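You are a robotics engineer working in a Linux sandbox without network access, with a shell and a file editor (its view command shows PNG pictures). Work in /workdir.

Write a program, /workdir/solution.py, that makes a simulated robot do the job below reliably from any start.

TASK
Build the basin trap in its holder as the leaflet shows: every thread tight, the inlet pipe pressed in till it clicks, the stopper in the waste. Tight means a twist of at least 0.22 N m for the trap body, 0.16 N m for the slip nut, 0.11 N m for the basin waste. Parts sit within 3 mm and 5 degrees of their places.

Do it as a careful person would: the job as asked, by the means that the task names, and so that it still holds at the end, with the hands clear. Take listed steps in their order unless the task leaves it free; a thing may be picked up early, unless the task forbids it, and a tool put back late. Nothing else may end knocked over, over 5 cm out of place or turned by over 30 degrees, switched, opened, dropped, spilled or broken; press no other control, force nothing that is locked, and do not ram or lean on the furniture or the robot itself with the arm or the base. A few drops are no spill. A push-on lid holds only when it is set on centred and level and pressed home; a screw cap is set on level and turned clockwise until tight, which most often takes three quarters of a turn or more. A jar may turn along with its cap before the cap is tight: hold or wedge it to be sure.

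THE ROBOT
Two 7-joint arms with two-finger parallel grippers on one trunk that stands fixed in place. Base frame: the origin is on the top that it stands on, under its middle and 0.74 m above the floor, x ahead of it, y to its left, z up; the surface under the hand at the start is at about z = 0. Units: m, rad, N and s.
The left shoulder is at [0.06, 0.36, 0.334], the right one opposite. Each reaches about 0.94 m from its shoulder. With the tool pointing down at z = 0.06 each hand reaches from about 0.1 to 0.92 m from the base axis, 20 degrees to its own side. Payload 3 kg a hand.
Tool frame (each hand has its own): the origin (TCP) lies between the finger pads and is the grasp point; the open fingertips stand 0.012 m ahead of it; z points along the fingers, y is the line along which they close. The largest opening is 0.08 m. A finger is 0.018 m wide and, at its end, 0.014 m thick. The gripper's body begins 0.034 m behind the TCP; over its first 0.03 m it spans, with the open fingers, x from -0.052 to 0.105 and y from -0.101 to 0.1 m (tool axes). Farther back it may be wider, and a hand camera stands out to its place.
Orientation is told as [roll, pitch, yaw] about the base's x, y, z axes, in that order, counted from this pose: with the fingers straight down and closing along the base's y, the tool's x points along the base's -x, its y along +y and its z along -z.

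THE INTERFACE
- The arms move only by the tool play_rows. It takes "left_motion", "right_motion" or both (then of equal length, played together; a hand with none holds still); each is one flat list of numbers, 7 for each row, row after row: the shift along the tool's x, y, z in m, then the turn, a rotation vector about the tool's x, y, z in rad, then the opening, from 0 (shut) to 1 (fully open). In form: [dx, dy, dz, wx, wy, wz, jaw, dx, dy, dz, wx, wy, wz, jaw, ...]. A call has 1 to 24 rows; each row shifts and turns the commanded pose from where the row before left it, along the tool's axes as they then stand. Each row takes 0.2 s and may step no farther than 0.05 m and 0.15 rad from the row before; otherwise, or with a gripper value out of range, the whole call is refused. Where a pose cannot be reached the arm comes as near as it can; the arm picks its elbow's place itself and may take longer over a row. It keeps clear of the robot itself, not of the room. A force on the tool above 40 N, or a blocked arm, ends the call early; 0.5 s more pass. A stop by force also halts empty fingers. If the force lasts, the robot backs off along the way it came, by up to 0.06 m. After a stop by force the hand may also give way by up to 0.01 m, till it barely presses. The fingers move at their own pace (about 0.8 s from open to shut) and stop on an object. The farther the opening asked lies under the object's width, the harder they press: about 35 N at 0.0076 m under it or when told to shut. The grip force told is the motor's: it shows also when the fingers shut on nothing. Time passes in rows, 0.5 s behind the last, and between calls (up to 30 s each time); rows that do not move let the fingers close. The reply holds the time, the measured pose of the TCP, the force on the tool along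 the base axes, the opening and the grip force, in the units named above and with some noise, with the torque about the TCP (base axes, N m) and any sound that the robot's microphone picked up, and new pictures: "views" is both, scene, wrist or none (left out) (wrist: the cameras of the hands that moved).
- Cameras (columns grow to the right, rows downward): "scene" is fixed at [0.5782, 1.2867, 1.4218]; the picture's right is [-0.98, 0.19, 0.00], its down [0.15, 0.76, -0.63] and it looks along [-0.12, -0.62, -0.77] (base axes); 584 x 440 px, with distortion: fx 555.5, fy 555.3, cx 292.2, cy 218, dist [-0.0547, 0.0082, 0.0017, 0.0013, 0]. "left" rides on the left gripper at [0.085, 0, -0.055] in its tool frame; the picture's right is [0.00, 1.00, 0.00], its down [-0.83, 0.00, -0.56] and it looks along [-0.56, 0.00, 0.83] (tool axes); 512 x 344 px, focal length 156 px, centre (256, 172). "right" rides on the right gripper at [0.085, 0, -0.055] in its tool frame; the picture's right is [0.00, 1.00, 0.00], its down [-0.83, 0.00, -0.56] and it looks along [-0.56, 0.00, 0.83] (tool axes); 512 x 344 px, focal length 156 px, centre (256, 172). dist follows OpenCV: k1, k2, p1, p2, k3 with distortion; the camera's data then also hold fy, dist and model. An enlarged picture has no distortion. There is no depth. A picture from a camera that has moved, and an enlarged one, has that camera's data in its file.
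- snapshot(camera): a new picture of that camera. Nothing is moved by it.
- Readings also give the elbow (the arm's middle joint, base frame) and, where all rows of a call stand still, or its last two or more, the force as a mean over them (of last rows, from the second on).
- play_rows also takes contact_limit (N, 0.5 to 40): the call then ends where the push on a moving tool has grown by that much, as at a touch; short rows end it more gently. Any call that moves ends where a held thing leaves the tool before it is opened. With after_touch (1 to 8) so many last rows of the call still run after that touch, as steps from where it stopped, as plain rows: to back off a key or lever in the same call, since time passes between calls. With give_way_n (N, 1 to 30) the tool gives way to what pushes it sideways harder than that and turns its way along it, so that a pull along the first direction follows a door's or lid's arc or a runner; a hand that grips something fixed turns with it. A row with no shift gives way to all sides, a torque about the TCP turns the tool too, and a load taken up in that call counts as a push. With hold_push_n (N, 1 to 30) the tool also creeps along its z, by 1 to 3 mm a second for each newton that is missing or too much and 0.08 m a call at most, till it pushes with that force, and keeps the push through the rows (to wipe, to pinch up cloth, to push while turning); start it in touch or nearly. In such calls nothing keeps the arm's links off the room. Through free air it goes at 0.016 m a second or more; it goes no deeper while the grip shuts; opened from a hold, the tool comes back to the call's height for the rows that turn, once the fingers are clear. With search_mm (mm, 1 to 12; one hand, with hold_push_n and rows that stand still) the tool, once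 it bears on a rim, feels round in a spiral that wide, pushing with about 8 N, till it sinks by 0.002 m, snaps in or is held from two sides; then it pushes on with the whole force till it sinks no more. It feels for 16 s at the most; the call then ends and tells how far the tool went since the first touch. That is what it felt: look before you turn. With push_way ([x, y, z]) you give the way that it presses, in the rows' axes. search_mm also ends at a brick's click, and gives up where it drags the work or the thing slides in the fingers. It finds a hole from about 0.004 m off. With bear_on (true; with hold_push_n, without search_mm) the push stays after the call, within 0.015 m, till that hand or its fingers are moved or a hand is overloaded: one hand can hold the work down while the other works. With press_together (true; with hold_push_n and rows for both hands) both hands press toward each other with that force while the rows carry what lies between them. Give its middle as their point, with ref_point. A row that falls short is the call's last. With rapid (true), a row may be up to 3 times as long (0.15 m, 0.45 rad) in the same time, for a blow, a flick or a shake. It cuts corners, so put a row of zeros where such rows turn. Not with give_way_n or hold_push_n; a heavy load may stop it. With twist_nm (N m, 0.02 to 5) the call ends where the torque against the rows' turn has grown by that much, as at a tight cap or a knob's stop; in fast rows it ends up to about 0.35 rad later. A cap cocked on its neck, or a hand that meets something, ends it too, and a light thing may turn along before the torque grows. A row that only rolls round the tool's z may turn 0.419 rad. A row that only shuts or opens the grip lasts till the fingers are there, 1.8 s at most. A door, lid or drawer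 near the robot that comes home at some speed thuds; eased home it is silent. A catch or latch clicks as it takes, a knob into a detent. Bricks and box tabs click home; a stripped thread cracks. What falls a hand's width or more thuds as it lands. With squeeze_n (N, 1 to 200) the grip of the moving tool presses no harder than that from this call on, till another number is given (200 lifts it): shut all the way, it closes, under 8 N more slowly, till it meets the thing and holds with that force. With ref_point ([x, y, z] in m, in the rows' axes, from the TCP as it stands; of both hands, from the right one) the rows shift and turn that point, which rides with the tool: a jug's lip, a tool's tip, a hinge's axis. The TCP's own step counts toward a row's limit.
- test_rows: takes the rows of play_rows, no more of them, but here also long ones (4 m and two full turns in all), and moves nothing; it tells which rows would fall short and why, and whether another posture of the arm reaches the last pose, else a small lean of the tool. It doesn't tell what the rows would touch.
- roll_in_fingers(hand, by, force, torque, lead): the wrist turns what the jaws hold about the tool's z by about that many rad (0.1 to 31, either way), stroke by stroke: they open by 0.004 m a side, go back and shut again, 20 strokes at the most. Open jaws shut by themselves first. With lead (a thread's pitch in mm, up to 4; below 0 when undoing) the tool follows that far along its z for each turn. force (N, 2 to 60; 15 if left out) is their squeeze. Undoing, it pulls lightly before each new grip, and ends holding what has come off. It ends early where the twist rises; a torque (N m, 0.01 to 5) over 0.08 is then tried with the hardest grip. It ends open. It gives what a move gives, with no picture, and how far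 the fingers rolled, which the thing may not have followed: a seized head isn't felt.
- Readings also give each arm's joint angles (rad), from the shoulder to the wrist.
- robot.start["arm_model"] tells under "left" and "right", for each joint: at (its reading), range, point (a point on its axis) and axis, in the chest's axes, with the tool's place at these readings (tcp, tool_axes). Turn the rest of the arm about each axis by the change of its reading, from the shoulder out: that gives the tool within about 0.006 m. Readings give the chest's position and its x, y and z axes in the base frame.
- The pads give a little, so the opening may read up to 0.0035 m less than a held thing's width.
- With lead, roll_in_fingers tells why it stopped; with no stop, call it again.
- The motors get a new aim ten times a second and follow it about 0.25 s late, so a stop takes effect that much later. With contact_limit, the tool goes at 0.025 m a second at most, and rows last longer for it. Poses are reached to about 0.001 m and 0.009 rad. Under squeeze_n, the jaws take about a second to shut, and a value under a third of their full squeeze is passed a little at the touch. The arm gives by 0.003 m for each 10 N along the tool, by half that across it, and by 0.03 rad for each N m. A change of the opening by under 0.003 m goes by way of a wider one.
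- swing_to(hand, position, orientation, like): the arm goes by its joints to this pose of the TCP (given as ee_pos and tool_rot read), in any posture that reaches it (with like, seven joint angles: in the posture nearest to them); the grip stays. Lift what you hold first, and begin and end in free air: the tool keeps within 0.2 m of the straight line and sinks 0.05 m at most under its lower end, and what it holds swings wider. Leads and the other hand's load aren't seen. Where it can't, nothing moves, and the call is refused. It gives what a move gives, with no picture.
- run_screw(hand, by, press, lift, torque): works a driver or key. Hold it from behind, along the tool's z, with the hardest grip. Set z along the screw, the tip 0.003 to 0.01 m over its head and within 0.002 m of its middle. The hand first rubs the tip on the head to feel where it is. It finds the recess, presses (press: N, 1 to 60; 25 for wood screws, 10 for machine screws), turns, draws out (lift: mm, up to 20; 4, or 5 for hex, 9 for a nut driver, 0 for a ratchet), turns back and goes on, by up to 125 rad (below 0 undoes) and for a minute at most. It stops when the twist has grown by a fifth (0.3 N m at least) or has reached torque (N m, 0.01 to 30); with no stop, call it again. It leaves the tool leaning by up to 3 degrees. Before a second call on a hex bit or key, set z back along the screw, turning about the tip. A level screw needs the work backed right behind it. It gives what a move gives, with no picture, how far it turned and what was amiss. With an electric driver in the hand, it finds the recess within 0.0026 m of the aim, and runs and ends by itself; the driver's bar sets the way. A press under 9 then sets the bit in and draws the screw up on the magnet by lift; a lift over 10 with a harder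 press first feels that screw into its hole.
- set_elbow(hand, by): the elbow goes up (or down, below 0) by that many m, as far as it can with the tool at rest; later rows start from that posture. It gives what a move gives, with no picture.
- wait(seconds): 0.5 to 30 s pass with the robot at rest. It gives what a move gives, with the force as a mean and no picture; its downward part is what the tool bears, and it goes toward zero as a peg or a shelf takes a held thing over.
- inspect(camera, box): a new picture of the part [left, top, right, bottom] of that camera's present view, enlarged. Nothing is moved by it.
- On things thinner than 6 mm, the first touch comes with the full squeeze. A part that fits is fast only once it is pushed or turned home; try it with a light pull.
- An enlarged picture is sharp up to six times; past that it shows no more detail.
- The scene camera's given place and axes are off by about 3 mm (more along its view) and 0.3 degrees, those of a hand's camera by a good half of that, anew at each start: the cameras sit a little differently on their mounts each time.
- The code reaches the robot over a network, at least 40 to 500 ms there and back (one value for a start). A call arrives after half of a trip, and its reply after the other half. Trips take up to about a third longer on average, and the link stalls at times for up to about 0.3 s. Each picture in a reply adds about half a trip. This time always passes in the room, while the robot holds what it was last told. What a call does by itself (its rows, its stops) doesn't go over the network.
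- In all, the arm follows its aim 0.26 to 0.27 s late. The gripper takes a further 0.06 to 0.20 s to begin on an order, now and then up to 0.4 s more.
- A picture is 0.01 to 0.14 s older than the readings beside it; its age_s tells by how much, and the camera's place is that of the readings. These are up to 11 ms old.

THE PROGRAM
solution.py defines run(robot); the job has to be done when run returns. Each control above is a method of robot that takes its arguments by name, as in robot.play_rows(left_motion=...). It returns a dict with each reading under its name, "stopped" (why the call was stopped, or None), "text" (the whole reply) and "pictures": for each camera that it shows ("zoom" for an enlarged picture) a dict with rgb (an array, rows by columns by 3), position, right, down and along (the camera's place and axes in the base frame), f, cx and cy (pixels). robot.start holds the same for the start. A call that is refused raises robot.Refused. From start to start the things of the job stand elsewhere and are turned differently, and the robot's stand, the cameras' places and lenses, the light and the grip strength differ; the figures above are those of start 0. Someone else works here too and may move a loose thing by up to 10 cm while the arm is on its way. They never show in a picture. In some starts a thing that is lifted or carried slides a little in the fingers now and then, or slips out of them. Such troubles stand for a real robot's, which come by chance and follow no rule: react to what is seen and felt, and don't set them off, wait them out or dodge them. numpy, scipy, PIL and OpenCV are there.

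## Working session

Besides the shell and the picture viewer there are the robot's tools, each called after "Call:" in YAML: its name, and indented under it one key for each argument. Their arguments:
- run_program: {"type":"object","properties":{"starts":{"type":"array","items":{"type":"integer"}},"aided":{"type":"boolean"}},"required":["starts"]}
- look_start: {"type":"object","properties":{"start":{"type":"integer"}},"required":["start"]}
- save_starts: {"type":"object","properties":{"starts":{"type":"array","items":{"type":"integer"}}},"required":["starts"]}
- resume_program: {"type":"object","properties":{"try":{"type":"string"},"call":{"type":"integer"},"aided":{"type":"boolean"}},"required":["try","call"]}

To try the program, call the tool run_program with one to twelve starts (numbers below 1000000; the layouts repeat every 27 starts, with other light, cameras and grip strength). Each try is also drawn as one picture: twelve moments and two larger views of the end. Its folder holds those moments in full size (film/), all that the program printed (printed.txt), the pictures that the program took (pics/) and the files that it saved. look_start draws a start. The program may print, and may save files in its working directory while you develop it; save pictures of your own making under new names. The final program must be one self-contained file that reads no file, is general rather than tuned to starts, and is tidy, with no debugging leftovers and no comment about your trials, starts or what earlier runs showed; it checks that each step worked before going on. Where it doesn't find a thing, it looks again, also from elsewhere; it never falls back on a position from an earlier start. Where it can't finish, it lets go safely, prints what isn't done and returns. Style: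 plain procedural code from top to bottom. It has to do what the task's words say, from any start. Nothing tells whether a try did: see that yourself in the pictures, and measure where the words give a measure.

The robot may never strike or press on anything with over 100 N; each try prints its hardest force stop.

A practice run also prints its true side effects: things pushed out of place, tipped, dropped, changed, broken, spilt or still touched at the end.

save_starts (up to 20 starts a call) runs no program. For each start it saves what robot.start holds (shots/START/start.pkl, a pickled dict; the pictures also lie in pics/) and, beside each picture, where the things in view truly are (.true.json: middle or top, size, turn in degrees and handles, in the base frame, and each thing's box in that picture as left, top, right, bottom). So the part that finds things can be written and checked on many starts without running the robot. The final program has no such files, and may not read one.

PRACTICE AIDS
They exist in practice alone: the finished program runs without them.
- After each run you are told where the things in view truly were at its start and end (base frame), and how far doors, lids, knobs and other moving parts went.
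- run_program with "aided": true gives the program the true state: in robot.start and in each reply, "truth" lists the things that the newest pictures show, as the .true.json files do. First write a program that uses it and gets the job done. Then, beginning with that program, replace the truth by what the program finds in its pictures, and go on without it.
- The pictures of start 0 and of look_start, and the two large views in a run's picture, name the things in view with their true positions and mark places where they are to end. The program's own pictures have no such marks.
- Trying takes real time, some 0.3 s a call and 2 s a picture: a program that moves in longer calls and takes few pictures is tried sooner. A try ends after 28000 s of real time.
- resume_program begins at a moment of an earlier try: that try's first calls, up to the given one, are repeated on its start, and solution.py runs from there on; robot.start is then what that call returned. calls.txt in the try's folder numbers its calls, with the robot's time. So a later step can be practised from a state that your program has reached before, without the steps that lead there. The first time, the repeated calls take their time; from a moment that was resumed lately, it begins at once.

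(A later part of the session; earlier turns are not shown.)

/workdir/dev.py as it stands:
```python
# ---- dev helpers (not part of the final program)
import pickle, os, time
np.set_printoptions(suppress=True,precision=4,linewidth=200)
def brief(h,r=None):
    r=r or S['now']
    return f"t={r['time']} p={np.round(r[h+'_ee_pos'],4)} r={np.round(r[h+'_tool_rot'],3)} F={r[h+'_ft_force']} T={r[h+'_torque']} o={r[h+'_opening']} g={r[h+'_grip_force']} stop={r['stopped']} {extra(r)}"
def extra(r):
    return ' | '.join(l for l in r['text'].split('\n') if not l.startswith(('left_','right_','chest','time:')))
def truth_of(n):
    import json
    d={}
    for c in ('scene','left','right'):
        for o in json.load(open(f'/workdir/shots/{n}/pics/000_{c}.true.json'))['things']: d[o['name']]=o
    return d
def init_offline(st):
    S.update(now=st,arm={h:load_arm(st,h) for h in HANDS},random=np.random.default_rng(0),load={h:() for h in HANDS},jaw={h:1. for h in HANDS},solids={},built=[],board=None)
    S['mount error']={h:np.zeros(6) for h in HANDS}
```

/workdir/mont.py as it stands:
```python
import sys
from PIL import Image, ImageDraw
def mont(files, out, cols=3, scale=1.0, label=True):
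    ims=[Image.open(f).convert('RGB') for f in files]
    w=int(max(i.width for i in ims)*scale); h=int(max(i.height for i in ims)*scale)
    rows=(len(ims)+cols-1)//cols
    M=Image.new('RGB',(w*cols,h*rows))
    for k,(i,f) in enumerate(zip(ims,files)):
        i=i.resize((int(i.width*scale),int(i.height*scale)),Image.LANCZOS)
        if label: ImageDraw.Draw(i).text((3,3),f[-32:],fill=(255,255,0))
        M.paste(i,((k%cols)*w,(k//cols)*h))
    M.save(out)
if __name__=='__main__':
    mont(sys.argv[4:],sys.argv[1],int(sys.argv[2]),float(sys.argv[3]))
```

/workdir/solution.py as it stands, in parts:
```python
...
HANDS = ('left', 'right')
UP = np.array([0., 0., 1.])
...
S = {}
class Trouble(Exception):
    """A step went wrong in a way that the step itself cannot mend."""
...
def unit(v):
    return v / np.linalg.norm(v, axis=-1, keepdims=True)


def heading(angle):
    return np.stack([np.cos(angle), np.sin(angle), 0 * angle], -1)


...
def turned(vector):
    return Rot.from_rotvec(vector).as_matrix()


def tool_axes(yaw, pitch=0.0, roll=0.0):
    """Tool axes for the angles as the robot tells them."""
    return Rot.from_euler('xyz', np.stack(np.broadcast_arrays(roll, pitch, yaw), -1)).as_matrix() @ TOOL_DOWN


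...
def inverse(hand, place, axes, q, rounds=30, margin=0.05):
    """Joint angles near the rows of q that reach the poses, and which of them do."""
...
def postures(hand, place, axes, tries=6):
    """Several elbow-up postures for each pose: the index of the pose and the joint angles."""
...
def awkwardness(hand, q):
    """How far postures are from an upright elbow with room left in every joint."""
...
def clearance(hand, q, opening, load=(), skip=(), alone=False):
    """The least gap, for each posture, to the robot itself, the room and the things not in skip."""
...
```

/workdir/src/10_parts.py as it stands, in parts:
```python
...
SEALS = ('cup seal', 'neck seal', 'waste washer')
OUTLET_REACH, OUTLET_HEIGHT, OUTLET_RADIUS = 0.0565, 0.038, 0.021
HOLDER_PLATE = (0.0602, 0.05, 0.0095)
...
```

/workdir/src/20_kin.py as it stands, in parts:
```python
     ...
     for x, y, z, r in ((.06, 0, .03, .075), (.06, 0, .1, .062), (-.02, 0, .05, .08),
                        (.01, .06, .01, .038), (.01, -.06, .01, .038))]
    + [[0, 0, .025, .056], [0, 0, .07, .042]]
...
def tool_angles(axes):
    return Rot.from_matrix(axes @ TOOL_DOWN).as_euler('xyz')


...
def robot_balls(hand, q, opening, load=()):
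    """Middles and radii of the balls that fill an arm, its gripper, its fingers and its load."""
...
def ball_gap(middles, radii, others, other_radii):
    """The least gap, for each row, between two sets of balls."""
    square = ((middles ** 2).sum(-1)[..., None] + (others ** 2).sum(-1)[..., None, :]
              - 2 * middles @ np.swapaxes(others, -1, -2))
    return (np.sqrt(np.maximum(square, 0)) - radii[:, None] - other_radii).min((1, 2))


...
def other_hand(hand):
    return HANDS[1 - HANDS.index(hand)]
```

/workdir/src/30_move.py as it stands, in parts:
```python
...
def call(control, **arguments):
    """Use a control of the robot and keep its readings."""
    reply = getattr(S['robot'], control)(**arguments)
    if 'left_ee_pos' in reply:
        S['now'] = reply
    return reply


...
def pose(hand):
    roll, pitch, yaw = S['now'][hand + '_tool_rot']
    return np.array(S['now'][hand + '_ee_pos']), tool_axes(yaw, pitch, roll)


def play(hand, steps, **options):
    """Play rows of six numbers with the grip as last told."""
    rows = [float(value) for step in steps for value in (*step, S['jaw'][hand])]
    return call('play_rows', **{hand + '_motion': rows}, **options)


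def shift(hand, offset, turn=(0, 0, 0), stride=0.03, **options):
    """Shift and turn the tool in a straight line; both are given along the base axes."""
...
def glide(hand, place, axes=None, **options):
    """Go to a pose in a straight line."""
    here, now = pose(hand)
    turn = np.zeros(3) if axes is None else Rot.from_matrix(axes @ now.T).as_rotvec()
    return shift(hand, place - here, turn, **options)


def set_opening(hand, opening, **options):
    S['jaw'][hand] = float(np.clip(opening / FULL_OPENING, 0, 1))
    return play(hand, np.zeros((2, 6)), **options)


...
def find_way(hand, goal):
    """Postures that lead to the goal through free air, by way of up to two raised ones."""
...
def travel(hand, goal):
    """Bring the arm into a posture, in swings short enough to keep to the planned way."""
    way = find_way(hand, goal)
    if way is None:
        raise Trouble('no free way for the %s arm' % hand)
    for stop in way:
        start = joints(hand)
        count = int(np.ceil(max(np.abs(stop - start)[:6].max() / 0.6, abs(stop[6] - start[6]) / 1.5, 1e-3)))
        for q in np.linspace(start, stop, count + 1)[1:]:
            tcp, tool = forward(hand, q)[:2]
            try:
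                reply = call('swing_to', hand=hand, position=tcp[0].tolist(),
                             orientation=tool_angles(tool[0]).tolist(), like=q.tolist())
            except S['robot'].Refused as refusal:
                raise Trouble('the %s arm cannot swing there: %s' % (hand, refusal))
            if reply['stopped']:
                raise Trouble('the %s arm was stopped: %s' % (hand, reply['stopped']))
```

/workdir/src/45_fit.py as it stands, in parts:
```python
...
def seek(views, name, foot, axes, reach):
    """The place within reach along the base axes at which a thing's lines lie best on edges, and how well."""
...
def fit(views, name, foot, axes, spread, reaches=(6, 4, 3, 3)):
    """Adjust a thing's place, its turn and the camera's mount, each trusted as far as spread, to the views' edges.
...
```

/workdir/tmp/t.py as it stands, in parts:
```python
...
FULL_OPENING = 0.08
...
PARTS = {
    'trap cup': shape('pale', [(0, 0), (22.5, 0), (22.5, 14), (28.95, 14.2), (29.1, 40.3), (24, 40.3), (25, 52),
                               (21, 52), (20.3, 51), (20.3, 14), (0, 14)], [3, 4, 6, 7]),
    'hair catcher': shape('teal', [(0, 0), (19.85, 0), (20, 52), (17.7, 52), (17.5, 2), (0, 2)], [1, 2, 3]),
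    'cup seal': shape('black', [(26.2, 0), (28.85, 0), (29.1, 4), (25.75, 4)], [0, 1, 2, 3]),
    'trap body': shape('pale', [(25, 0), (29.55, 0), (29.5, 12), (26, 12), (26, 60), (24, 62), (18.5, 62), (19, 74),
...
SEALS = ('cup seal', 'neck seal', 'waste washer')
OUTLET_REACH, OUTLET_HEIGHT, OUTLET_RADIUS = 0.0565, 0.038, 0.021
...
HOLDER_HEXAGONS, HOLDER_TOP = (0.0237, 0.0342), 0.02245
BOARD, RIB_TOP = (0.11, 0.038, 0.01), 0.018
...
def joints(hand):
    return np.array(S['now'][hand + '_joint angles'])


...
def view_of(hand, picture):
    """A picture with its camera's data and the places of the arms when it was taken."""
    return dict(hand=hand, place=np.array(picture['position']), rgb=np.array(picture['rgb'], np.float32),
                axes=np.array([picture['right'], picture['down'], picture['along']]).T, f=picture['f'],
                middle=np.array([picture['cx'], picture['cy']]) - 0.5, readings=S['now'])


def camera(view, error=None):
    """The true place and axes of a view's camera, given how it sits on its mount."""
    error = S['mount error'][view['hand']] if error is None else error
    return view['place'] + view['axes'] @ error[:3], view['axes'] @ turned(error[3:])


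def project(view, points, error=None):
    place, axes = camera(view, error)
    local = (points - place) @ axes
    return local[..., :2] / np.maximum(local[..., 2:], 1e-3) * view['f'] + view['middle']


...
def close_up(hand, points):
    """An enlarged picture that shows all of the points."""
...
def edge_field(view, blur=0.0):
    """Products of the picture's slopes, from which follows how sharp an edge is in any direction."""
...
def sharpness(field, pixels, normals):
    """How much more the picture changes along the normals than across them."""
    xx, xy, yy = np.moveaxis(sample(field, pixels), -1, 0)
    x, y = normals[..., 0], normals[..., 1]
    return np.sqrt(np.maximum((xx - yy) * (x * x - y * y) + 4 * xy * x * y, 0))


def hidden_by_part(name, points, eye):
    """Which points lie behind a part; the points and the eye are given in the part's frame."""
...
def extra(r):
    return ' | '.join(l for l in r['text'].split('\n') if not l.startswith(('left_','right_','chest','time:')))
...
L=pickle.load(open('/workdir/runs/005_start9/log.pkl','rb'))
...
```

```bash
cd /workdir && cat > src/50_plan.py <<'E'

# ---------------------------------------------------------------- planning

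def obstacles():
    """Upright cylinders that stand for the things on the table: name, then x, y, radius and top."""
    found = []
    if S['holder'] is not None:
        found += [('holder', (*S['holder'][:2], 0.078, 0.012)), ('holder', (*S['holder'][:2], 0.04, HOLDER_TOP))]
    if S['board'] is not None:
        along = heading(S['board'][2])[:2]
        found += [('board', (*(S['board'][:2] + s * along), 0.048, RIB_TOP)) for s in np.linspace(-0.08, 0.08, 5)]
    for name, thing in S['things'].items():
        if name != S['held']:
            part, axis = PARTS[name], thing['axes'][:, 2]
            middle, lean = thing['foot'] + axis * part['height'] / 2, np.hypot(*axis[:2])
            top = middle[2] + abs(axis[2]) * part['height'] / 2 + lean * part['radius']
            found.append((name, (*middle[:2], np.hypot(part['radius'], lean * part['height'] / 2), top)))
            if name == 'trap body':
                outlet = thing['foot'] + thing['axes'] @ [0.038, 0, OUTLET_HEIGHT]
                found.append((name, (*outlet[:2], 0.027, outlet[2] + OUTLET_RADIUS)))
    return found


def trap_top():
    return max([HOLDER_TOP] + [S['things'][name]['foot'][2] + PARTS[name]['height'] for name in S['built']])


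def plan_column(hand, low, rise, axes, opening, skip):
    """For a tool that rises from a place with any of these axes: the cost, axes and postures of each way found."""
    index, q = postures(hand, low, axes)
    axes, track, gap, good = axes[index], [], np.full(len(q), 1.0), np.ones(len(q), bool)
    if not len(q):
        return []
    for height in np.linspace(0, rise, int(rise / 0.03) + 2):
        q, done = inverse(hand, low + height * UP, axes, q, rounds=8)
        track.append(q)
        gap, good = np.minimum(gap, clearance(hand, q, opening, skip=skip, alone=True)), good & done
    cost = np.maximum(awkwardness(hand, track[0]), awkwardness(hand, q)) + 1500 * np.maximum(0.04 - gap, 0) ** 2
    return [dict(cost=cost[i], gap=gap[i], axes=axes[i], track=np.array(track)[:, i])
            for i in np.argsort(cost) if good[i] and gap[i] > 0]
E
python3 - <<'E'
p='/workdir/src/30_move.py'; s=open(p).read()
s=s.replace("""    way = find_way(hand, goal)
    if way is None:""","""    free = clearance(hand, goal, S['now'][hand + '_opening'], S['load'][hand])[0] > -0.002
    way = find_way(hand, goal) if free else None
    if way is None:""")
s+='''

def settle(hand, place, axes, within=0.0003):
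    """Go to a pose and make up for what the arm falls short of it."""
    for _ in range(4):
        here, now = pose(hand)
        if np.linalg.norm(place - here) < within and Rot.from_matrix(axes @ now.T).magnitude() < 0.005:
            break
        if glide(hand, place, axes)['stopped']:
            raise Trouble('the %s arm was stopped: %s' % (hand, S['now']['stopped']))
'''
open(p,'w').write(s)
E
cat > exhead.py <<'E'

def leaflet_planes(c,yaw):
    ex=heading(np.array(yaw)); ey=np.cross(UP,ex); n=unit(np.array(-ey*0.265+UP*0.15))
    return np.array([[*ex,ex@c+.21],[*-ex,-ex@c+.21],[*ey,ey@c+.1],[*UP,.265],[*n,n@(c-ey*.0965)]])
KEEP=('things','built','held','jaw','load','hold')
def save_state(tag): pickle.dump({k:S.get(k) for k in KEEP},open(f'/workdir/tmp/state_{tag}.pkl','wb')); pickle.dump({k:S.get(k) for k in KEEP},open(f'state_{tag}.pkl','wb'))
def setup(robot,tag=None,n=9):
    st=pickle.load(open(f'/workdir/shots/{n}/start.pkl','rb')); init_offline(st); T=truth_of(n); S.update(robot=robot,held=None,lens={})
    for h in HANDS:
        v=view_of(h,st['pictures'][h]); p,R=pose(h); S['lens'][h]=dict(v,place=R.T@(v['place']-p),axes=R.T@v['axes'])
    S['now']=robot.start
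    if 'right_ee_pos' not in S['now']: call('wait',seconds=0.5)
    S['mount error']['right']=np.array([-0.38,1.89,-2.42,0.9,-1.5,-1.37])/1000
    S['holder']=np.array([.34057,.05007,np.pi/2]); b=T['seal board']; S['board']=np.array([*b['centre'][:2],np.radians(b['yaw'])]); L=T['trap leaflet']
    S['solids']={'leaflet':leaflet_planes(np.array([*L['centre'][:2],0]),np.radians(L['yaw'])),'wall':np.array([[-1,0,0,-.82]])}
    S['things']={k:dict(foot=np.array([*t['centre'][:2],t['foot_top_z'][0]])-(k=='trap body')*0.0135*heading(np.radians(t['yaw'])),axes=turned(UP*np.radians(t['yaw']))) for k,t in T.items() if k in PARTS}
    if tag: S.update(pickle.load(open(f'/workdir/tmp/state_{tag}.pkl','rb')))
def box_of(name,foot,m=0.008):
    p=PARTS[name]; a=heading(np.linspace(0,6.28,12))*(p['radius']+m)
    return np.vstack([foot+a,foot+a+UP*p['height']])
VIEWS=[]
def keep(tag,v):
    VIEWS.append((tag,{k:(x.astype('u1') if k=='rgb' else x) for k,x in v.items() if k!='field'},{k:dict(t) for k,t in S['things'].items()})); VIEWS[-1][1]['readings']={k:x for k,x in v['readings'].items() if k not in('pictures','arm_model')}
    pickle.dump(VIEWS,open('views.pkl','wb')); return v
def mm(v): return np.round(np.array(v)*1000,2)
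def xpick(h,n,gz,w,squeeze=30,yaws=None):
    t=S['things'][n]; top=PARTS[n]['height']
    if yaws is None: yaws=np.arange(0,6.28,0.3)
    if n in SEALS: yaws=S['board'][2]+np.array([-1,1])*np.pi/2
    op=min(0.08,w+0.025); rise=top+0.05-gz
    pl=plan_column(h,t['foot']+gz*UP,rise,tool_axes(yaws),op,(n,'board'))[0]
    travel(h,pl['track'][-1]); set_opening(h,op)
    v=keep(n+' table',close_up(h,box_of(n,t['foot']))); f,sc=seek([v],n,t['foot'],t['axes'],(.008,.008,0)); f,_,_,q=fit([v],n,f,t['axes'],[.003,.003]); print(n,'seen',mm(f),round(q,2),'cost',round(pl['cost'],2),'gap',round(pl['gap'],3)); t['foot']=f
    settle(h,f+gz*UP,pl['axes']); print(' at',mm(pose(h)[0]-f),S['now']['time'])
    set_opening(h,0,squeeze_n=squeeze); print(' grip',brief(h))
    p,R=pose(h); S['held']=n; S['hold']=(R.T@(f-p),R.T@t['axes'])
    S['load'][h]=[[*(S['hold'][0]-[0,0,z]),PARTS[n]['radius']] for z in np.linspace(min(top/2,PARTS[n]['radius']*.6),top,4)]
    shift(h,[0,0,0.06]); xhand(h)
def held_pose(h):
    p,R=pose(h); t=S['things'][S['held']]; t['foot'],t['axes']=p+R@S['hold'][0],R@S['hold'][1]; return t
def xhand(h,extra_pts=None):
    n=S['held']; t=held_pose(h); pts=box_of(n,t['foot'],0.004)
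    v=keep(n+' held',close_up(h,pts if extra_pts is None else np.vstack([pts,extra_pts]))); f,A,_,q=fit([v],n,t['foot'],t['axes'],[.002,.002,.002,.03,.03],(10,6,4,3,3)); p,R=pose(h)
    print(' in hand: moved',mm(R.T@(f-t['foot'])),'tilt',np.round(R.T@A[:,2],3),round(q,2),'open',S['now'][h+'_opening']); return v,f,A
def xcarry(h,foot_z,yaws=None,over=0.02,xy=None):
    n=S['held']; low=np.array([*(S['holder'][:2] if xy is None else xy),foot_z+S['hold'][0][2]]); rise=trap_top()+over-foot_z
    pl=plan_column(h,low,rise,tool_axes(np.arange(0,6.28,0.3) if yaws is None else yaws),0.07,list(S['built'])+['holder'])[0]
    z=pose(h)[0][2]
    if z<low[2]+rise: shift(h,[0,0,min(low[2]+rise-z,0.1)])
    travel(h,pl['track'][-1]); print(' carried',brief(h)); return pl['axes']
def xtower(h,v,n):
    t=S['things'][n]; held_pose(h) if S['held'] else None
    f,sc=seek([v],n,t['foot'],t['axes'],(.003,.003,.003)); f,A,_,q=fit([v],n,f,t['axes'],[.002,.002,.002,.02,.02]); print(' tower',n,mm(f-[*S['holder'][:2],0]),np.round(A[:2,2],3),round(q,2),'top',mm(f+A[:,2]*PARTS[n]['height']-[*S['holder'][:2],0])); return f,A
def xrelease(h,w,rise=0.06):
    n=S['held']; held_pose(h); set_opening(h,min(0.08,w+0.02)); S['built'].append(n); S['held']=None; S['load'][h]=(); shift(h,[0,0,rise])
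def xlook(h,n):
    t=S['things'][n]; v=keep(n+' built',close_up(h,box_of(n,t['foot']))); t['foot'],t['axes']=xtower(h,v,n)
def truth_line(*names):
    for o in S['now'].get('truth',[]) or []:
        if o['name'] in names: print('  TRUE',o['name'],o['centre'],o['yaw'],o['tilt'],o['foot_top_z'])
E
cat > ex5.py <<'E'
def run(robot):
    setup(robot); h='right'
    travel('left',np.array([-1.2,-0.15,0,2.3,0,0.99,-0.8]))
    xpick(h,'trap cup',0.036,0.058)
    R=xcarry(h,0.010,over=0.01); v,f,A=xhand(h)
    t=held_pose(h); print('cup yaw',np.degrees(np.arctan2(t['axes'][1,0],t['axes'][0,0])))
    settle(h,np.array([*S['holder'][:2],0.026])-R@S['hold'][0],R); print(brief(h))
    shift(h,[0,0,-0.02],stride=0.002,contact_limit=4); print(brief(h))
    save_state('a')
    for k in range(4):
        play(h,[[0,0,0,0,0,0.05]]*6,hold_push_n=4); print(brief(h)); t=held_pose(h); print('cup yaw',np.degrees(np.arctan2(t['axes'][1,0],t['axes'][0,0])),t['foot'])
        if t['foot'][2]<0.018: break
    play(h,[[0,0,0,0,0,0]]*6,hold_push_n=6); print(brief(h))
    xrelease(h,0.058); xlook(h,'trap cup'); save_state('b')
E
cat > mk.sh <<'E'
#!/bin/sh
cat src/*.py dev.py exhead.py $1 > solution.py
E
chmod +x mk.sh; ./mk.sh ex5.py; python3 -c "import ast;ast.parse(open('solution.py').read())"
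```

```text
(no output)
```

Call:
run_program:
  starts: [9]
  aided: true

```text
start 9: the program ran to its end; ended at 38 s after 28 calls; force stops 0; side effects: none; picture: runs/008_start9/film.png
truly, at the start (base frame, m): trap cup middle [0.197, 0.065, 0.026], turned -43.0 degrees; hair catcher middle [0.34, 0.501, 0.026], turned -18.0 degrees; cup seal middle [0.306, 0.32, 0.02], turned -80.0 degrees; dip pipe middle [0.325, -0.125, 0.055], turned -84.0 degrees; neck seal middle [0.319, 0.246, 0.021], turned -80.0 degrees; waste washer middle [0.33, 0.177, 0.02], turned -80.0 degrees; waste stopper middle [0.164, 0.227, 0.014], turned 78.0 degrees; trap body middle [0.481, 0.302, 0.037], turned 80.0 degrees; slip nut middle [0.456, -0.071, 0.012], turned 53.0 degrees; inlet pipe middle [0.453, -0.199, 0.024], turned -72.0 degrees; basin waste middle [0.173, -0.106, 0.019], turned -32.0 degrees; trap leaflet middle [0.627, -0.031, 0.133], turned -97.0 degrees; seal board middle [0.318, 0.25, 0.009], turned -80.0 degrees
truly, at the end (base frame, m): trap cup middle [0.34, 0.047, 0.044], turned -139.0 degrees; hair catcher middle [0.34, 0.501, 0.026], turned -18.0 degrees; cup seal middle [0.306, 0.32, 0.02], turned -80.0 degrees; neck seal middle [0.319, 0.246, 0.021], turned -80.0 degrees; waste washer middle [0.33, 0.177, 0.02], turned -80.0 degrees; waste stopper middle [0.164, 0.227, 0.014], turned 78.0 degrees; trap body middle [0.481, 0.302, 0.037], turned 80.0 degrees; slip nut middle [0.456, -0.071, 0.012], turned 53.0 degrees; inlet pipe middle [0.453, -0.199, 0.024], turned -72.0 degrees; basin waste middle [0.173, -0.106, 0.019], turned -32.0 degrees; seal board middle [0.318, 0.25, 0.009], turned -80.0 degrees; trap leaflet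 middle [0.627, -0.031, 0.133], turned -97.0 degrees
76   0.  ] 0.92 cost 0.01 gap 0.04
 at [ 0.46  0.14 35.9 ] 14.0
 grip t=16.0 p=[0.1978 0.065  0.036 ] r=[-0.002  0.004  2.702] F=[-0.3, 1.0, 0.5] T=[0.01, 0.02, -0.03] o=0.0564 g=26.8 stop=None right joints allow a turn about the tool's z of: [4.189, -2.967]
 in hand: moved [-0.48 -0.59  0.39] tilt [ 0.003 -0.002 -1.   ] 0.79 open 0.0564
 carried t=19.6 p=[0.3397 0.0505 0.0686] r=[ 0.    -0.004  2.402] F=[0.6, 0.1, -0.6] T=[0.0, -0.01, 0.0] o=0.0564 g=26.7 stop=None 
 in hand: moved [-0.85 -0.86  0.29] tilt [ 0.005 -0.002 -1.   ] 0.72 open 0.0564
cup yaw -60.1896070654037
t=24.2 p=[0.3405 0.0503 0.0623] r=[ 0.    -0.003  2.403] F=[-0.2, -0.1, -0.4] T=[-0.03, 0.03, 0.0] o=0.0564 g=27.0 stop=None right joints allow a turn about the tool's z of: [4.189, -2.967]
t=25.7 p=[0.3397 0.0502 0.0579] r=[ 0.    -0.003  2.403] F=[-0.9, -0.1, 0.5] T=[-0.01, -0.01, -0.02] o=0.0564 g=27.3 stop=stopped in row 4 (right hand): the force on the tool changed by as much as was asked; the commanded pose now lies on the row's line, as far along as the tool got right joints allow a turn about the tool's z of: [4.189, -2.967] | stopped in row 4 (right hand): the force on the tool changed by as much as was asked; the commanded pose now lies on the row's line, as far along as the tool got
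t=27.5 p=[0.3397 0.0498 0.0576] r=[-0.001  0.     2.098] F=[-0.5, -1.1, 2.9] T=[0.08, 0.05, 0.03] o=0.0564 g=27.2 stop=None right joints allow a turn about the tool's z of: [3.84, -3.316]
cup yaw -77.606983717404 [0.3392 0.0499 0.0216]
t=29.4 p=[0.3405 0.0492 0.0553] r=[0.002 0.009 1.804] F=[0.1, -4.7, 3.8] T=[-0.1, 0.08, 0.09] o=0.0564 g=27.0 stop=None right joints allow a turn about the tool's z of: [3.665, -3.491]
cup yaw -94.45270908390938 [0.34   0.0491 0.0193]
t=31.3 p=[0.34   0.0493 0.0574] r=[-0.003  0.005  1.501] F=[-0.5, -4.0, 4.6] T=[-0.1, 0.07, 0.03] o=0.0564 g=27.2 stop=None right joints allow a turn about the tool's z of: [3.316, -3.84]
cup yaw -111.81199665096338 [0.3397 0.0495 0.0214]
t=33.1 p=[0.3396 0.051  0.0578] r=[ 0.    -0.002  1.202] F=[0.3, -0.9, 5.0] T=[0.05, 0.01, 0.01] o=0.0564 g=26.7 stop=None right joints allow a turn about the tool's z of: [2.967, -4.189]
cup yaw -128.94433029567193 [0.3393 0.0516 0.0218]
t=35.0 p=[0.3396 0.051  0.0578] r=[ 0.    -0.004  1.202] F=[-0.1, 0.4, 5.0] T=[0.06, 0.0, -0.01] o=0.0561 g=27.0 stop=None right joints allow a turn about the tool's z of: [2.967, -4.189]
 tower trap cup [ 0.11 -1.26 19.85] [-0.001 -0.01 ] 0.22 top [ 0.05 -1.8  71.85]
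```

```bash
cd /workdir && ls runs/008_start9/pics | head -20; cat runs/008_start9/calls.txt | tr '\n' ';'; python3 mont.py tmp/a.png 2 1 $(ls runs/008_start9/pics/*zoom*.png | head -4)
```

```text
000_left.json
000_left.png
000_right.json
000_right.png
000_scene.json
000_scene.png
007_zoom.json
007_zoom.png
015_zoom.json
015_zoom.png
018_zoom.json
018_zoom.png
034_zoom.json
034_zoom.png
1 2.5 s swing_to;2 4.2 s swing_to;3 6.7 s swing_to;4 8.8 s swing_to;5 9.8 s play_rows;6 10.0 s inspect;7 11.5 s play_rows;8 12.3 s play_rows;9 13.2 s play_rows;10 14.0 s play_rows;11 16.0 s play_rows;12 17.1 s play_rows;13 17.2 s inspect;14 19.6 s swing_to;15 19.8 s inspect;16 21.6 s play_rows;17 22.5 s play_rows;18 23.3 s play_rows;19 24.2 s play_rows;20 25.7 s play_rows;21 27.5 s play_rows;22 29.4 s play_rows;23 31.3 s play_rows;24 33.1 s play_rows;25 35.0 s play_rows;26 36.9 s play_rows;27 37.9 s play_rows;28 38.1 s inspect;
```

View /workdir/tmp/a.png

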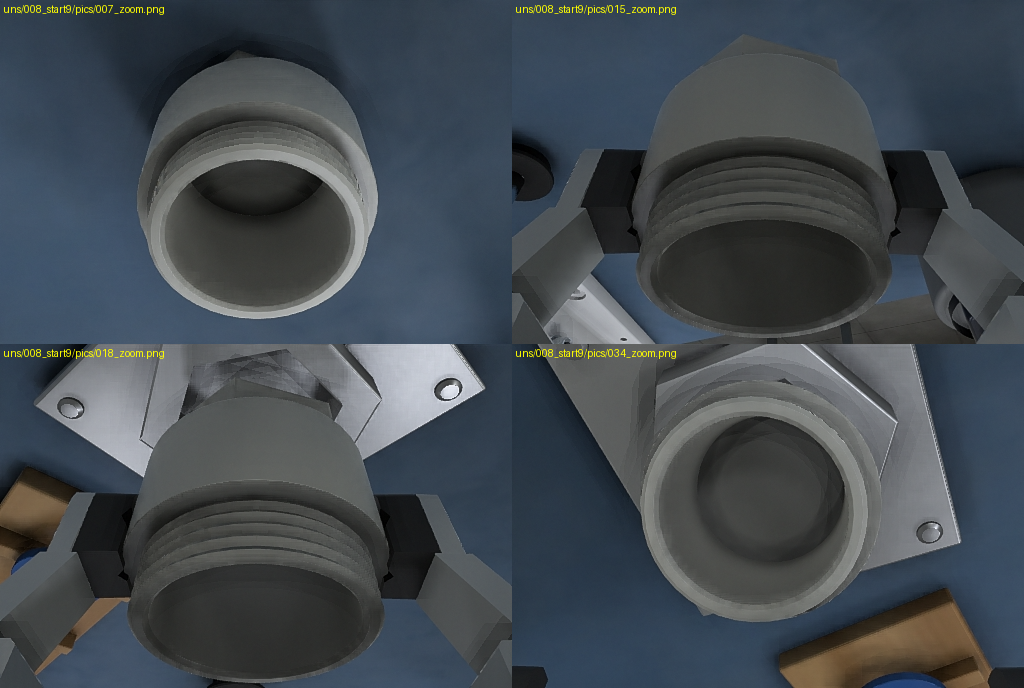

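```bash
cd /workdir && cat > tmp/f4.py <<'E'
class Rb: start=pickle.load(open('/workdir/shots/9/start.pkl','rb'))
setup(Rb)
Vs=pickle.load(open('/workdir/runs/008_start9/views.pkl','rb'))
for tag,v,things in Vs[:3]:
    v['rgb']=v['rgb'].astype('f4'); S['things']=things; t=things['trap cup']
    f,A,_,q=fit([v],'trap cup',t['foot'],t['axes'],[.002,.002,.002,.03,.03],(10,6,4,3,3)); print(tag,mm(f-t['foot']),q)
    eye=(camera(v)[0]-f)@A; best=[]
    for ap in np.arange(21,25,.25)/1000:
      for y in np.radians(np.arange(-30,30,1.)):
        c=heading(np.radians(np.arange(30,391,60))+y)/np.cos(np.pi/6)*ap
        P=np.vstack([np.linspace(a,b,16)[1:-1] for a,b in zip(c,c[1:])]); D=np.vstack([np.tile(unit(b-a),(14,1)) for a,b in zip(c,c[1:])])
        s=(np.cross(D,UP)*(eye-P)).sum(1)>0; s&=~hidden_by_part('trap cup',P*1.1,eye)
        u=project(v,f+P@A.T); n=unit(project(v,f+(P+1e-4*D)@A.T)-u)[:,::-1]*[-1,1]
        best.append(((np.tanh(sharpness(edge_field(v),u,n)/.5)*s).sum(),ap*1000,np.degrees(y),s.sum()))
    best.sort(reverse=True); print(np.array(best[:5]))
E
cat src/*.py dev.py exhead.py tmp/f4.py > tmp/t.py; python3 tmp/t.py
```

```text
trap cup table [ 0.08 -0.04 -0.17] 0.92484796
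[[ 24.0148  24.25    -9.      28.    ]
 [ 23.7828  24.     -11.      28.    ]
 [ 23.5075  24.     -10.      28.    ]
 [ 23.2907  24.     -12.      28.    ]
 [ 23.1582  24.25   -10.      28.    ]]
trap cup held [-0.18  0.74 -0.4 ] 0.7877514
[[23.2549 22.25   -1.     28.    ]
 [23.2294 22.25    0.     28.    ]
 [22.9859 22.     -1.     28.    ]
 [22.9772 22.      0.     28.    ]
 [22.6173 22.25    1.     28.    ]]
trap cup held [-0.05  1.2  -0.29] 0.7214231
[[25.5699 22.25   -2.     28.    ]
 [25.5143 22.25   -1.     28.    ]
 [25.4394 22.     -1.     28.    ]
 [25.2274 22.     -2.     28.    ]
 [25.1736 22.25    0.     28.    ]]
```

```bash
cd /workdir && cat >> src/45_fit.py <<'E'


def hex_turn(view):
    """How far the cup's hex foot is turned from the cup's axes, and how well edges bear that out."""
    cup, turns, scores = S['things']['trap cup'], np.radians(np.arange(-30, 30, 1.0)), []
    eye = (camera(view)[0] - cup['foot']) @ cup['axes']
    for turn in turns:
        outward = np.repeat(heading(turn + np.arange(6) * np.pi / 3), 12, 0)
        along = np.cross(UP, outward)
        local = HEX_FOOT * (outward + np.tile(np.linspace(-0.5, 0.5, 12), 6)[:, None] * along)
        seen = ((eye - local) * outward).sum(1) > 0
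        seen &= ~hidden_by_part('trap cup', local * 1.1, eye)
        pixels = project(view, cup['foot'] + local @ cup['axes'].T)
        normals = unit(project(view, cup['foot'] + (local + 1e-4 * along) @ cup['axes'].T) - pixels)[:, ::-1] * [-1, 1]
        scores.append(np.tanh(sharpness(edge_field(view, 1.5), pixels, normals)[seen] / 0.5).sum() / max(seen.sum(), 12))
    weight = np.maximum(np.array(scores) - 0.8 * max(scores), 0)
    return np.angle(weight @ np.exp(6j * turns)) / 6, max(scores)
E
sed -i 's/^OUTLET_REACH, /HEX_FOOT = 0.0222\nOUTLET_REACH, /' src/10_parts.py
python3 - <<'E'
p='/workdir/exhead.py'; s=open(p).read()
s=s.replace("settle(h,f+gz*UP,pl['axes']); print(' at',mm(pose(h)[0]-f),S['now']['time'])","xdown(h,f+gz*UP,pl['axes'],(0.025,0.01,0))")
s=s.replace("'open',S['now'][h+'_opening']); return v,f,A","'open',S['now'][h+'_opening'])\n    if q>.5: S['hold']=(R.T@(f-p),R.T@A); held_pose(h)\n    return v,f,A")
s+='''
def err(h,P,R):
    p,A=pose(h); return f"{mm(p-P)}{np.round(Rot.from_matrix(A@R.T).as_rotvec()*1000)}"
def xdown(h,P,R,stages):
    out=[]
    for d in stages: glide(h,P+d*UP,R); out.append(err(h,P+d*UP,R))
    print(' down',*out)
def fb(h):
    r=S['now']; t=held_pose(h) if S['held'] else None
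    return f"t={r['time']} {'foot' if t else 'tcp'}={mm((t['foot'] if t else pose(h)[0])-[*S['holder'][:2],0])} yaw={r[h+'_tool_rot'][2]} F={r[h+'_ft_force']} T={r[h+'_torque']} o={r[h+'_opening']} "+' | '.join(l[:150] for l in extra(r).split(' | ') if 'joints allow' not in l)
def xinsert(h,R,xy,mouth,seat,limit=5):
    """foot goes to mouth+2mm in stages, then down to the seat"""
    P=np.array([*xy,mouth+0.002])-R@S['hold'][0]; xdown(h,P,R,(0.012,0.005,0))
    shift(h,[0,0,seat-mouth-0.005],stride=0.003,contact_limit=limit); print(' in',fb(h)[:170])
def upright(R):
    a=R@S['hold'][1][:,2]; return turned(np.cross(a,UP))@R
def top_of(n):
    t=S['things'][n]; return t['foot']+t['axes'][:,2]*PARTS[n]['height']
'''
open(p,'w').write(s)
E
cat > ex5.py <<'E'
def run(robot):
    setup(robot); h='right'
    travel('left',np.array([-1.2,-0.15,0,2.3,0,0.99,-0.8]))
    xpick(h,'trap cup',0.036,0.058)
    v=VIEWS[-1][1]; v=dict(v,rgb=v['rgb'].astype('f4')); d,q=hex_turn(v); A=S['things']['trap cup']['axes']@turned(UP*d); S['hold']=(S['hold'][0],pose(h)[1].T@A); print('hex',np.degrees(d),q)
    y0=S['now'][h+'_tool_rot'][2]+S['holder'][2]-np.arctan2(A[1,0],A[0,0])
    R=xcarry(h,0.010,yaws=y0+np.arange(6)*np.pi/3,over=0.03)
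    xinsert(h,R,S['holder'][:2],HOLDER_TOP,0.008)
    xrelease(h,0.058); xlook(h,'trap cup'); save_state('a')
    xpick(h,'hair catcher',0.052,0.04,20)
    R=xcarry(h,0.024,over=0.03); c=top_of('trap cup'); v,f,A=xhand(h,box_of('trap cup',c-.03*UP)); xtower(h,v,'trap cup')
    xinsert(h,R,c[:2],c[2],0.02); save_state('b')
    if held_pose(h)['foot'][2]>0.03: return
    xrelease(h,0.04); xlook(h,'hair catcher'); xlook(h,'trap cup'); save_state('c')
    xpick(h,'cup seal',0.009,0.058,12)
    R=xcarry(h,0.05,over=0.03); c=top_of('trap cup'); v,f,A=xhand(h,box_of('trap cup',c-.03*UP)); xtower(h,v,'trap cup')
    xinsert(h,R,c[:2],c[2],0.05,3); save_state('d')
    xrelease(h,0.058); xlook(h,'cup seal'); save_state('e')
E
./mk.sh ex5.py
```

```text
(no output)
```

Call:
run_program:
  starts: [9]
  aided: true

```text
start 9: the program crashed; ended at 27 s after 21 calls; force stops 0; side effects: none; picture: runs/009_start9/film.png
truly, at the start (base frame, m): trap cup middle [0.197, 0.065, 0.026], turned -43.0 degrees; hair catcher middle [0.34, 0.501, 0.026], turned -18.0 degrees; cup seal middle [0.306, 0.32, 0.02], turned -80.0 degrees; dip pipe middle [0.325, -0.125, 0.055], turned -84.0 degrees; neck seal middle [0.319, 0.246, 0.021], turned -80.0 degrees; waste washer middle [0.33, 0.177, 0.02], turned -80.0 degrees; waste stopper middle [0.164, 0.227, 0.014], turned 78.0 degrees; trap body middle [0.481, 0.302, 0.037], turned 80.0 degrees; slip nut middle [0.456, -0.071, 0.012], turned 53.0 degrees; inlet pipe middle [0.453, -0.199, 0.024], turned -72.0 degrees; basin waste middle [0.173, -0.106, 0.019], turned -32.0 degrees; trap leaflet middle [0.627, -0.031, 0.133], turned -97.0 degrees; seal board middle [0.318, 0.25, 0.009], turned -80.0 degrees
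truly, at the end (base frame, m): trap cup middle [0.34, 0.05, 0.036], turned -90.0 degrees; hair catcher middle [0.34, 0.501, 0.026], turned -18.0 degrees; cup seal middle [0.306, 0.32, 0.02], turned -80.0 degrees; neck seal middle [0.319, 0.246, 0.021], turned -80.0 degrees; waste washer middle [0.33, 0.177, 0.02], turned -80.0 degrees; waste stopper middle [0.164, 0.227, 0.014], turned 78.0 degrees; trap body middle [0.481, 0.302, 0.037], turned 80.0 degrees; slip nut middle [0.456, -0.071, 0.012], turned 53.0 degrees; inlet pipe middle [0.453, -0.199, 0.024], turned -72.0 degrees; basin waste middle [0.173, -0.106, 0.019], turned -32.0 degrees; seal board middle [0.318, 0.25, 0.009], turned -80.0 degrees; trap leaflet middle [0.627, -0.031, 0.133], turned -97.0 degrees
trap cup seen [197.47  64.76   0.  ] 0.92 cost 0.01 gap 0.04
 down [ 0.53 -0.06 -0.1 ][ 4.  1. -0.] [ 0.33 -0.16 -0.5 ][ 5. -0. -0.] [-0.27 -0.16 -0.4 ][-4. -1. -0.]
 grip t=15.1 p=[0.1971 0.0644 0.0351] r=[0.003 0.003 2.7  ] F=[-0.3, 0.4, -0.1] T=[-0.01, 0.02, -0.01] o=0.0565 g=27.1 stop=None right joints allow a turn about the tool's z of: [4.189, -2.967]
 in hand: moved [-0.83  0.27  0.03] tilt [ 0.002  0.004 -1.   ] 0.78 open 0.0565
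hex -0.5885650634127408 0.7932819288511403
 carried t=19.9 p=[0.3408 0.0497 0.0873] r=[-0.002  0.     1.894] F=[0.0, 0.5, -1.7] T=[0.01, 0.01, -0.01] o=0.0565 g=27.1 stop=None 
 down [-0.9   0.25 -0.18][ 1. -2. -5.] [0.8  0.85 0.72][0. 5. 2.] [-0.2   0.15 -0.18][-1.  3.  2.]
 in t=24.7 foot=[ 0.02 -0.68  9.97] yaw=1.89 F=[-0.3, -0.6, 1.3] T=[0.0, 0.01, -0.02] o=0.0565 stopped in row 7 (right hand): the force on the tool changed by as much as was 
 tower trap cup [ 0.37 -0.09  9.65] [ 0.002 -0.01 ] 0.81 top [ 0.48 -0.61 61.65]
Traceback (most recent call last):
  File "solution.py", line 916, in run
    xpick(h,'hair catcher',0.052,0.04,20)
    ~~~~~^^^^^^^^^^^^^^^^^^^^^^^^^^^^^^^^
  File "solution.py", line 857, in xpick
    pl=plan_column(h,t['foot']+gz*UP,rise,tool_axes(yaws),op,(n,'board'))[0]
       ~~~~~~~~~~~~~~~~~~~~~~~~~~~~~~~~~~~~~~~~~~~~~~~~~~~~~~~~~~~~~~~~~~^^^
IndexError: list index out of range
```

```bash
cd /workdir && d=$(ls -d runs/* | tail -1); cat $d/printed.txt | cut -c1-260; tail -1 $d/calls.txt
```

```text
trap cup seen [197.47  64.76   0.  ] 0.92 cost 0.01 gap 0.04
 down [ 0.53 -0.06 -0.1 ][ 4.  1. -0.] [ 0.33 -0.16 -0.5 ][ 5. -0. -0.] [-0.27 -0.16 -0.4 ][-4. -1. -0.]
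 grip t=15.1 p=[0.1971 0.0644 0.0351] r=[0.003 0.003 2.7  ] F=[-0.3, 0.4, -0.1] T=[-0.01, 0.02, -0.01] o=0.0565 g=27.1 stop=None right joints allow a turn about the tool's z of: [4.189, -2.967]
 in hand: moved [-0.83  0.27  0.03] tilt [ 0.002  0.004 -1.   ] 0.78 open 0.0565
hex -0.5885650634127408 0.7932819288511403
 carried t=19.9 p=[0.3408 0.0497 0.0873] r=[-0.002  0.     1.894] F=[0.0, 0.5, -1.7] T=[0.01, 0.01, -0.01] o=0.0565 g=27.1 stop=None 
 down [-0.9   0.25 -0.18][ 1. -2. -5.] [0.8  0.85 0.72][0. 5. 2.] [-0.2   0.15 -0.18][-1.  3.  2.]
 in t=24.7 foot=[ 0.02 -0.68  9.97] yaw=1.89 F=[-0.3, -0.6, 1.3] T=[0.0, 0.01, -0.02] o=0.0565 stopped in row 7 (right hand): the force on the tool changed by as much as was 
 tower trap cup [ 0.37 -0.09  9.65] [ 0.002 -0.01 ] 0.81 top [ 0.48 -0.61 61.65]
Traceback (most recent call last):
  File "solution.py", line 916, in run
    xpick(h,'hair catcher',0.052,0.04,20)
    ~~~~~^^^^^^^^^^^^^^^^^^^^^^^^^^^^^^^^
  File "solution.py", line 857, in xpick
    pl=plan_column(h,t['foot']+gz*UP,rise,tool_axes(yaws),op,(n,'board'))[0]
       ~~~~~~~~~~~~~~~~~~~~~~~~~~~~~~~~~~~~~~~~~~~~~~~~~~~~~~~~~~~~~~~~~~^^^
IndexError: list index out of range
21 27.4 s inspect
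```

```bash
cd /workdir && python3 - <<'E'
p='/workdir/src/20_kin.py'; s=open(p).read()
s=s.replace("""(.01, .06, .01, .038), (.01, -.06, .01, .038))]""","""(.01, .06, .01, .038), (.01, -.06, .01, .038), (.06, 0, .18, .058), (.06, 0, .33, .058))]""")
open(p,'w').write(s)
E
cat >> src/50_plan.py <<'E'


def best_park(hand, busy):
    """The cost and posture of the other arm's best place to wait while this hand's arm takes the busy postures."""
    other = other_hand(hand)
    parks = np.array([joints(other)] + [[bearing, lift, 0, bend, 0, np.pi - lift - bend, -0.8]
                                        for bearing in np.linspace(-2.7, 2.7, 28)
                                        for lift, bend in ((-0.1, 2.15), (-0.5, 2.4))])
    middles, radii = robot_balls(hand, busy, FULL_OPENING)
    gap = ball_gap(*robot_balls(other, parks, FULL_OPENING), middles.reshape(-1, 3), np.tile(radii, len(busy)))
    room = clearance(other, parks, FULL_OPENING, alone=True)
    distance = np.abs(parks - parks[0])[:, :6].max(1)
    cost = (400 * np.maximum(0.08 - gap, 0) ** 2 + 2000 * np.maximum(0.03 - room, 0) ** 2
            + 100 * ((gap < 0.016) | (room < 0.002)) + 0.04 * distance + 0.1 * (distance > 0))
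    return cost.min(), parks[cost.argmin()]


def make_room(hand, busy):
    park = best_park(hand, busy)[1]
    if np.abs(park - joints(other_hand(hand))).max() > 0.01:
        travel(other_hand(hand), park)
E
python3 - <<'E'
p='/workdir/exhead.py'; s=open(p).read()
s=s.replace("travel(h,pl['track'][-1]); set_opening(h,op)","make_room(h,np.vstack([pl['track'],postures(h,np.array([*S['holder'][:2],.15]),tool_axes(np.array([0.])),1)[1]])); travel(h,pl['track'][-1]); set_opening(h,op)")
s=s.replace("    travel(h,pl['track'][-1]); print(' carried',brief(h)); return","    make_room(h,pl['track']); travel(h,pl['track'][-1]); print(' carried',S['now']['time']); return")
s=s.replace("print(' grip',brief(h))","print(' grip',S['now'][h+'_opening'],S['now'][h+'_grip_force'],S['now'][h+'_ft_force'])")
s=s.replace("KEEP=('things',","KEEP=('mount error','things',")
s+='''
def xcal(h):
    vs=[]; H=np.array([*S['holder'][:2],0])
    pls=plan_column(h,H+UP*(trap_top()+0.04),0.01,tool_axes(np.arange(0,6.28,0.3)),0.08,())
    y0=tool_angles(pls[0]['axes'])[2]
    for d in (-1.6,0,1.6):
        pl=plan_column(h,H+UP*(trap_top()+0.04),0.01,tool_axes(np.array([y0+d])),0.08,())[0]; make_room(h,pl['track']); travel(h,pl['track'][0]); play(h,np.zeros((1,6)))
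        vs.append(keep('holder',close_up(h,H+heading(np.linspace(0,6.28,12))*0.065)))
    f,R,e,q=fit(vs,'holder',H,turned(UP*S['holder'][2]),[.004,.004,0,0,0,.03]+[.003]*3+[.004]*3,(24,16,10,6,4,3,3)); print('cal',h,mm(f),mm(e),q); S['mount error'][h]=e
'''
open(p,'w').write(s)
E
cat > ex5.py <<'E'
def run(robot):
    setup(robot,'a'); h='left'; S['mount error']['right']=np.array([-0.38,1.89,-2.42,0.9,-1.5,-1.37])/1000
    xcal(h)
    xpick(h,'hair catcher',0.052,0.04,20)
    R=xcarry(h,0.024,over=0.03); c=top_of('trap cup'); v,f,A=xhand(h,box_of('trap cup',c-.03*UP)); xtower(h,v,'trap cup')
    xinsert(h,R,c[:2],c[2],0.02); save_state('b')
    if held_pose(h)['foot'][2]>0.03: return
    xrelease(h,0.04); xlook(h,'hair catcher'); xlook(h,'trap cup'); save_state('c'); h='right'
    xpick(h,'cup seal',0.009,0.058,12)
    R=xcarry(h,0.05,over=0.03); c=top_of('trap cup'); v,f,A=xhand(h,box_of('trap cup',c-.03*UP)); xtower(h,v,'trap cup')
    xinsert(h,R,c[:2],c[2],0.05,3); save_state('d')
    xrelease(h,0.058); xlook(h,'cup seal'); save_state('e')
E
./mk.sh ex5.py
```

```text
(no output)
```

Call:
resume_program:
  try: "009_start9"
  call: 20

```text
start 9: the program ran to its end; ended at 83 s after 39 calls; force stops 0; side effects: bt basket is still touched; picture: runs/010_start9/film.png
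truly, at the start (base frame, m): trap cup middle [0.197, 0.065, 0.026], turned -43.0 degrees; hair catcher middle [0.34, 0.501, 0.026], turned -18.0 degrees; cup seal middle [0.306, 0.32, 0.02], turned -80.0 degrees; dip pipe middle [0.325, -0.125, 0.055], turned -84.0 degrees; neck seal middle [0.319, 0.246, 0.021], turned -80.0 degrees; waste washer middle [0.33, 0.177, 0.02], turned -80.0 degrees; waste stopper middle [0.164, 0.227, 0.014], turned 78.0 degrees; trap body middle [0.481, 0.302, 0.037], turned 80.0 degrees; slip nut middle [0.456, -0.071, 0.012], turned 53.0 degrees; inlet pipe middle [0.453, -0.199, 0.024], turned -72.0 degrees; basin waste middle [0.173, -0.106, 0.019], turned -32.0 degrees; trap leaflet middle [0.627, -0.031, 0.133], turned -97.0 degrees; seal board middle [0.318, 0.25, 0.009], turned -80.0 degrees
truly, at the end (base frame, m): trap cup middle [0.34, 0.051, 0.036], turned -90.0 degrees; hair catcher middle [0.341, 0.051, 0.073], turned -18.0 degrees; cup seal middle [0.306, 0.32, 0.02], turned -80.0 degrees; dip pipe middle [0.325, -0.125, 0.055], turned -84.0 degrees; neck seal middle [0.319, 0.246, 0.021], turned -80.0 degrees; waste stopper middle [0.164, 0.227, 0.014], turned 78.0 degrees; trap body middle [0.481, 0.302, 0.037], turned 80.0 degrees; slip nut middle [0.456, -0.071, 0.012], turned 53.0 degrees; inlet pipe middle [0.453, -0.199, 0.024], turned -72.0 degrees; basin waste middle [0.173, -0.106, 0.019], turned -32.0 degrees; seal board middle [0.318, 0.25, 0.009], turned -80.0 degrees; trap leaflet middle [0.627, -0.031, 0.133], turned -97.0 degrees
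cal left [339.85  50.47   0.  ] [-0.38  0.32 -3.8   0.16  0.22  0.21] 0.8631179
hair catcher seen [340.07 500.88   0.  ] 0.93 cost 0.82 gap 0.074
 down [-0.77 -0.38  0.9 ][ 0. -2.  3.] [ 1.33 -0.38  0.1 ][ 2.  5. -4.] [ 0.23 -0.08 -0.4 ][-0.  4. -4.]
 grip 0.0391 16.1 [-0.1, 0.3, 0.1]
 in hand: moved [-0.28  0.26 -0.91] tilt [ 0.008 -0.003 -1.   ] 0.89 open 0.0391
 carried 77.9
 in hand: moved [-0.21  0.15  0.09] tilt [ 0.005 -0.003 -1.   ] 0.92 open 0.0391
 tower trap cup [-1.26  0.65  9.81] [0.    0.004] 0.72 top [-1.26  0.84 61.81]
 down [0.88 0.68 0.17][5. 2. 1.] [-0.12 -1.02  0.17][-4. -9.  1.] [ 0.68  1.18 -0.33][3. 2. 1.]
 in t=83.1 foot=[ 0.24  0.42 47.42] yaw=-1.482 F=[0.0, -0.4, -0.2] T=[0.01, -0.02, 0.01] o=0.0391 stopped in row 7 (left hand): the force on the tool changed by as much as wa
```

```bash
cd /workdir && cat > ex5.py <<'E'
def run(robot):
    setup(robot,'b'); h='left'
    xhand(h)
    for f in (3,6,10):
        play(h,np.zeros((5,6)),hold_push_n=f); print(fb(h))
    xhand(h)
E
./mk.sh ex5.py; ls pics start0/pics runs/002_start0/pics runs/003_start6/pics | head -60 | tr '\n' ' '
```

```text
pics:  runs/002_start0/pics: 000_left.json 000_left.png 000_right.json 000_right.png 000_scene.json 000_scene.png 001_zoom.json 001_zoom.png 002_zoom.json 002_zoom.png 003_zoom.json 003_zoom.png 004_zoom.json 004_zoom.png 005_zoom.json 005_zoom.png 006_zoom.json 006_zoom.png  runs/003_start6/pics: 000_left.json 000_left.png 000_right.json 000_right.png 000_scene.json 000_scene.png 001_zoom.json 001_zoom.png 002_zoom.json 002_zoom.png 003_zoom.json 003_zoom.png 004_zoom.json 004_zoom.png 005_zoom.json 005_zoom.png 006_zoom.json 006_zoom.png 007_zoom.json 007_zoom.png 008_zoom.json 008_zoom.png 009_zoom.json 009_zoom.png  start0/pics: 000_left.json 000_left.png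 000_right.json 000_right.png 000_scene.json 000_scene.png 
```

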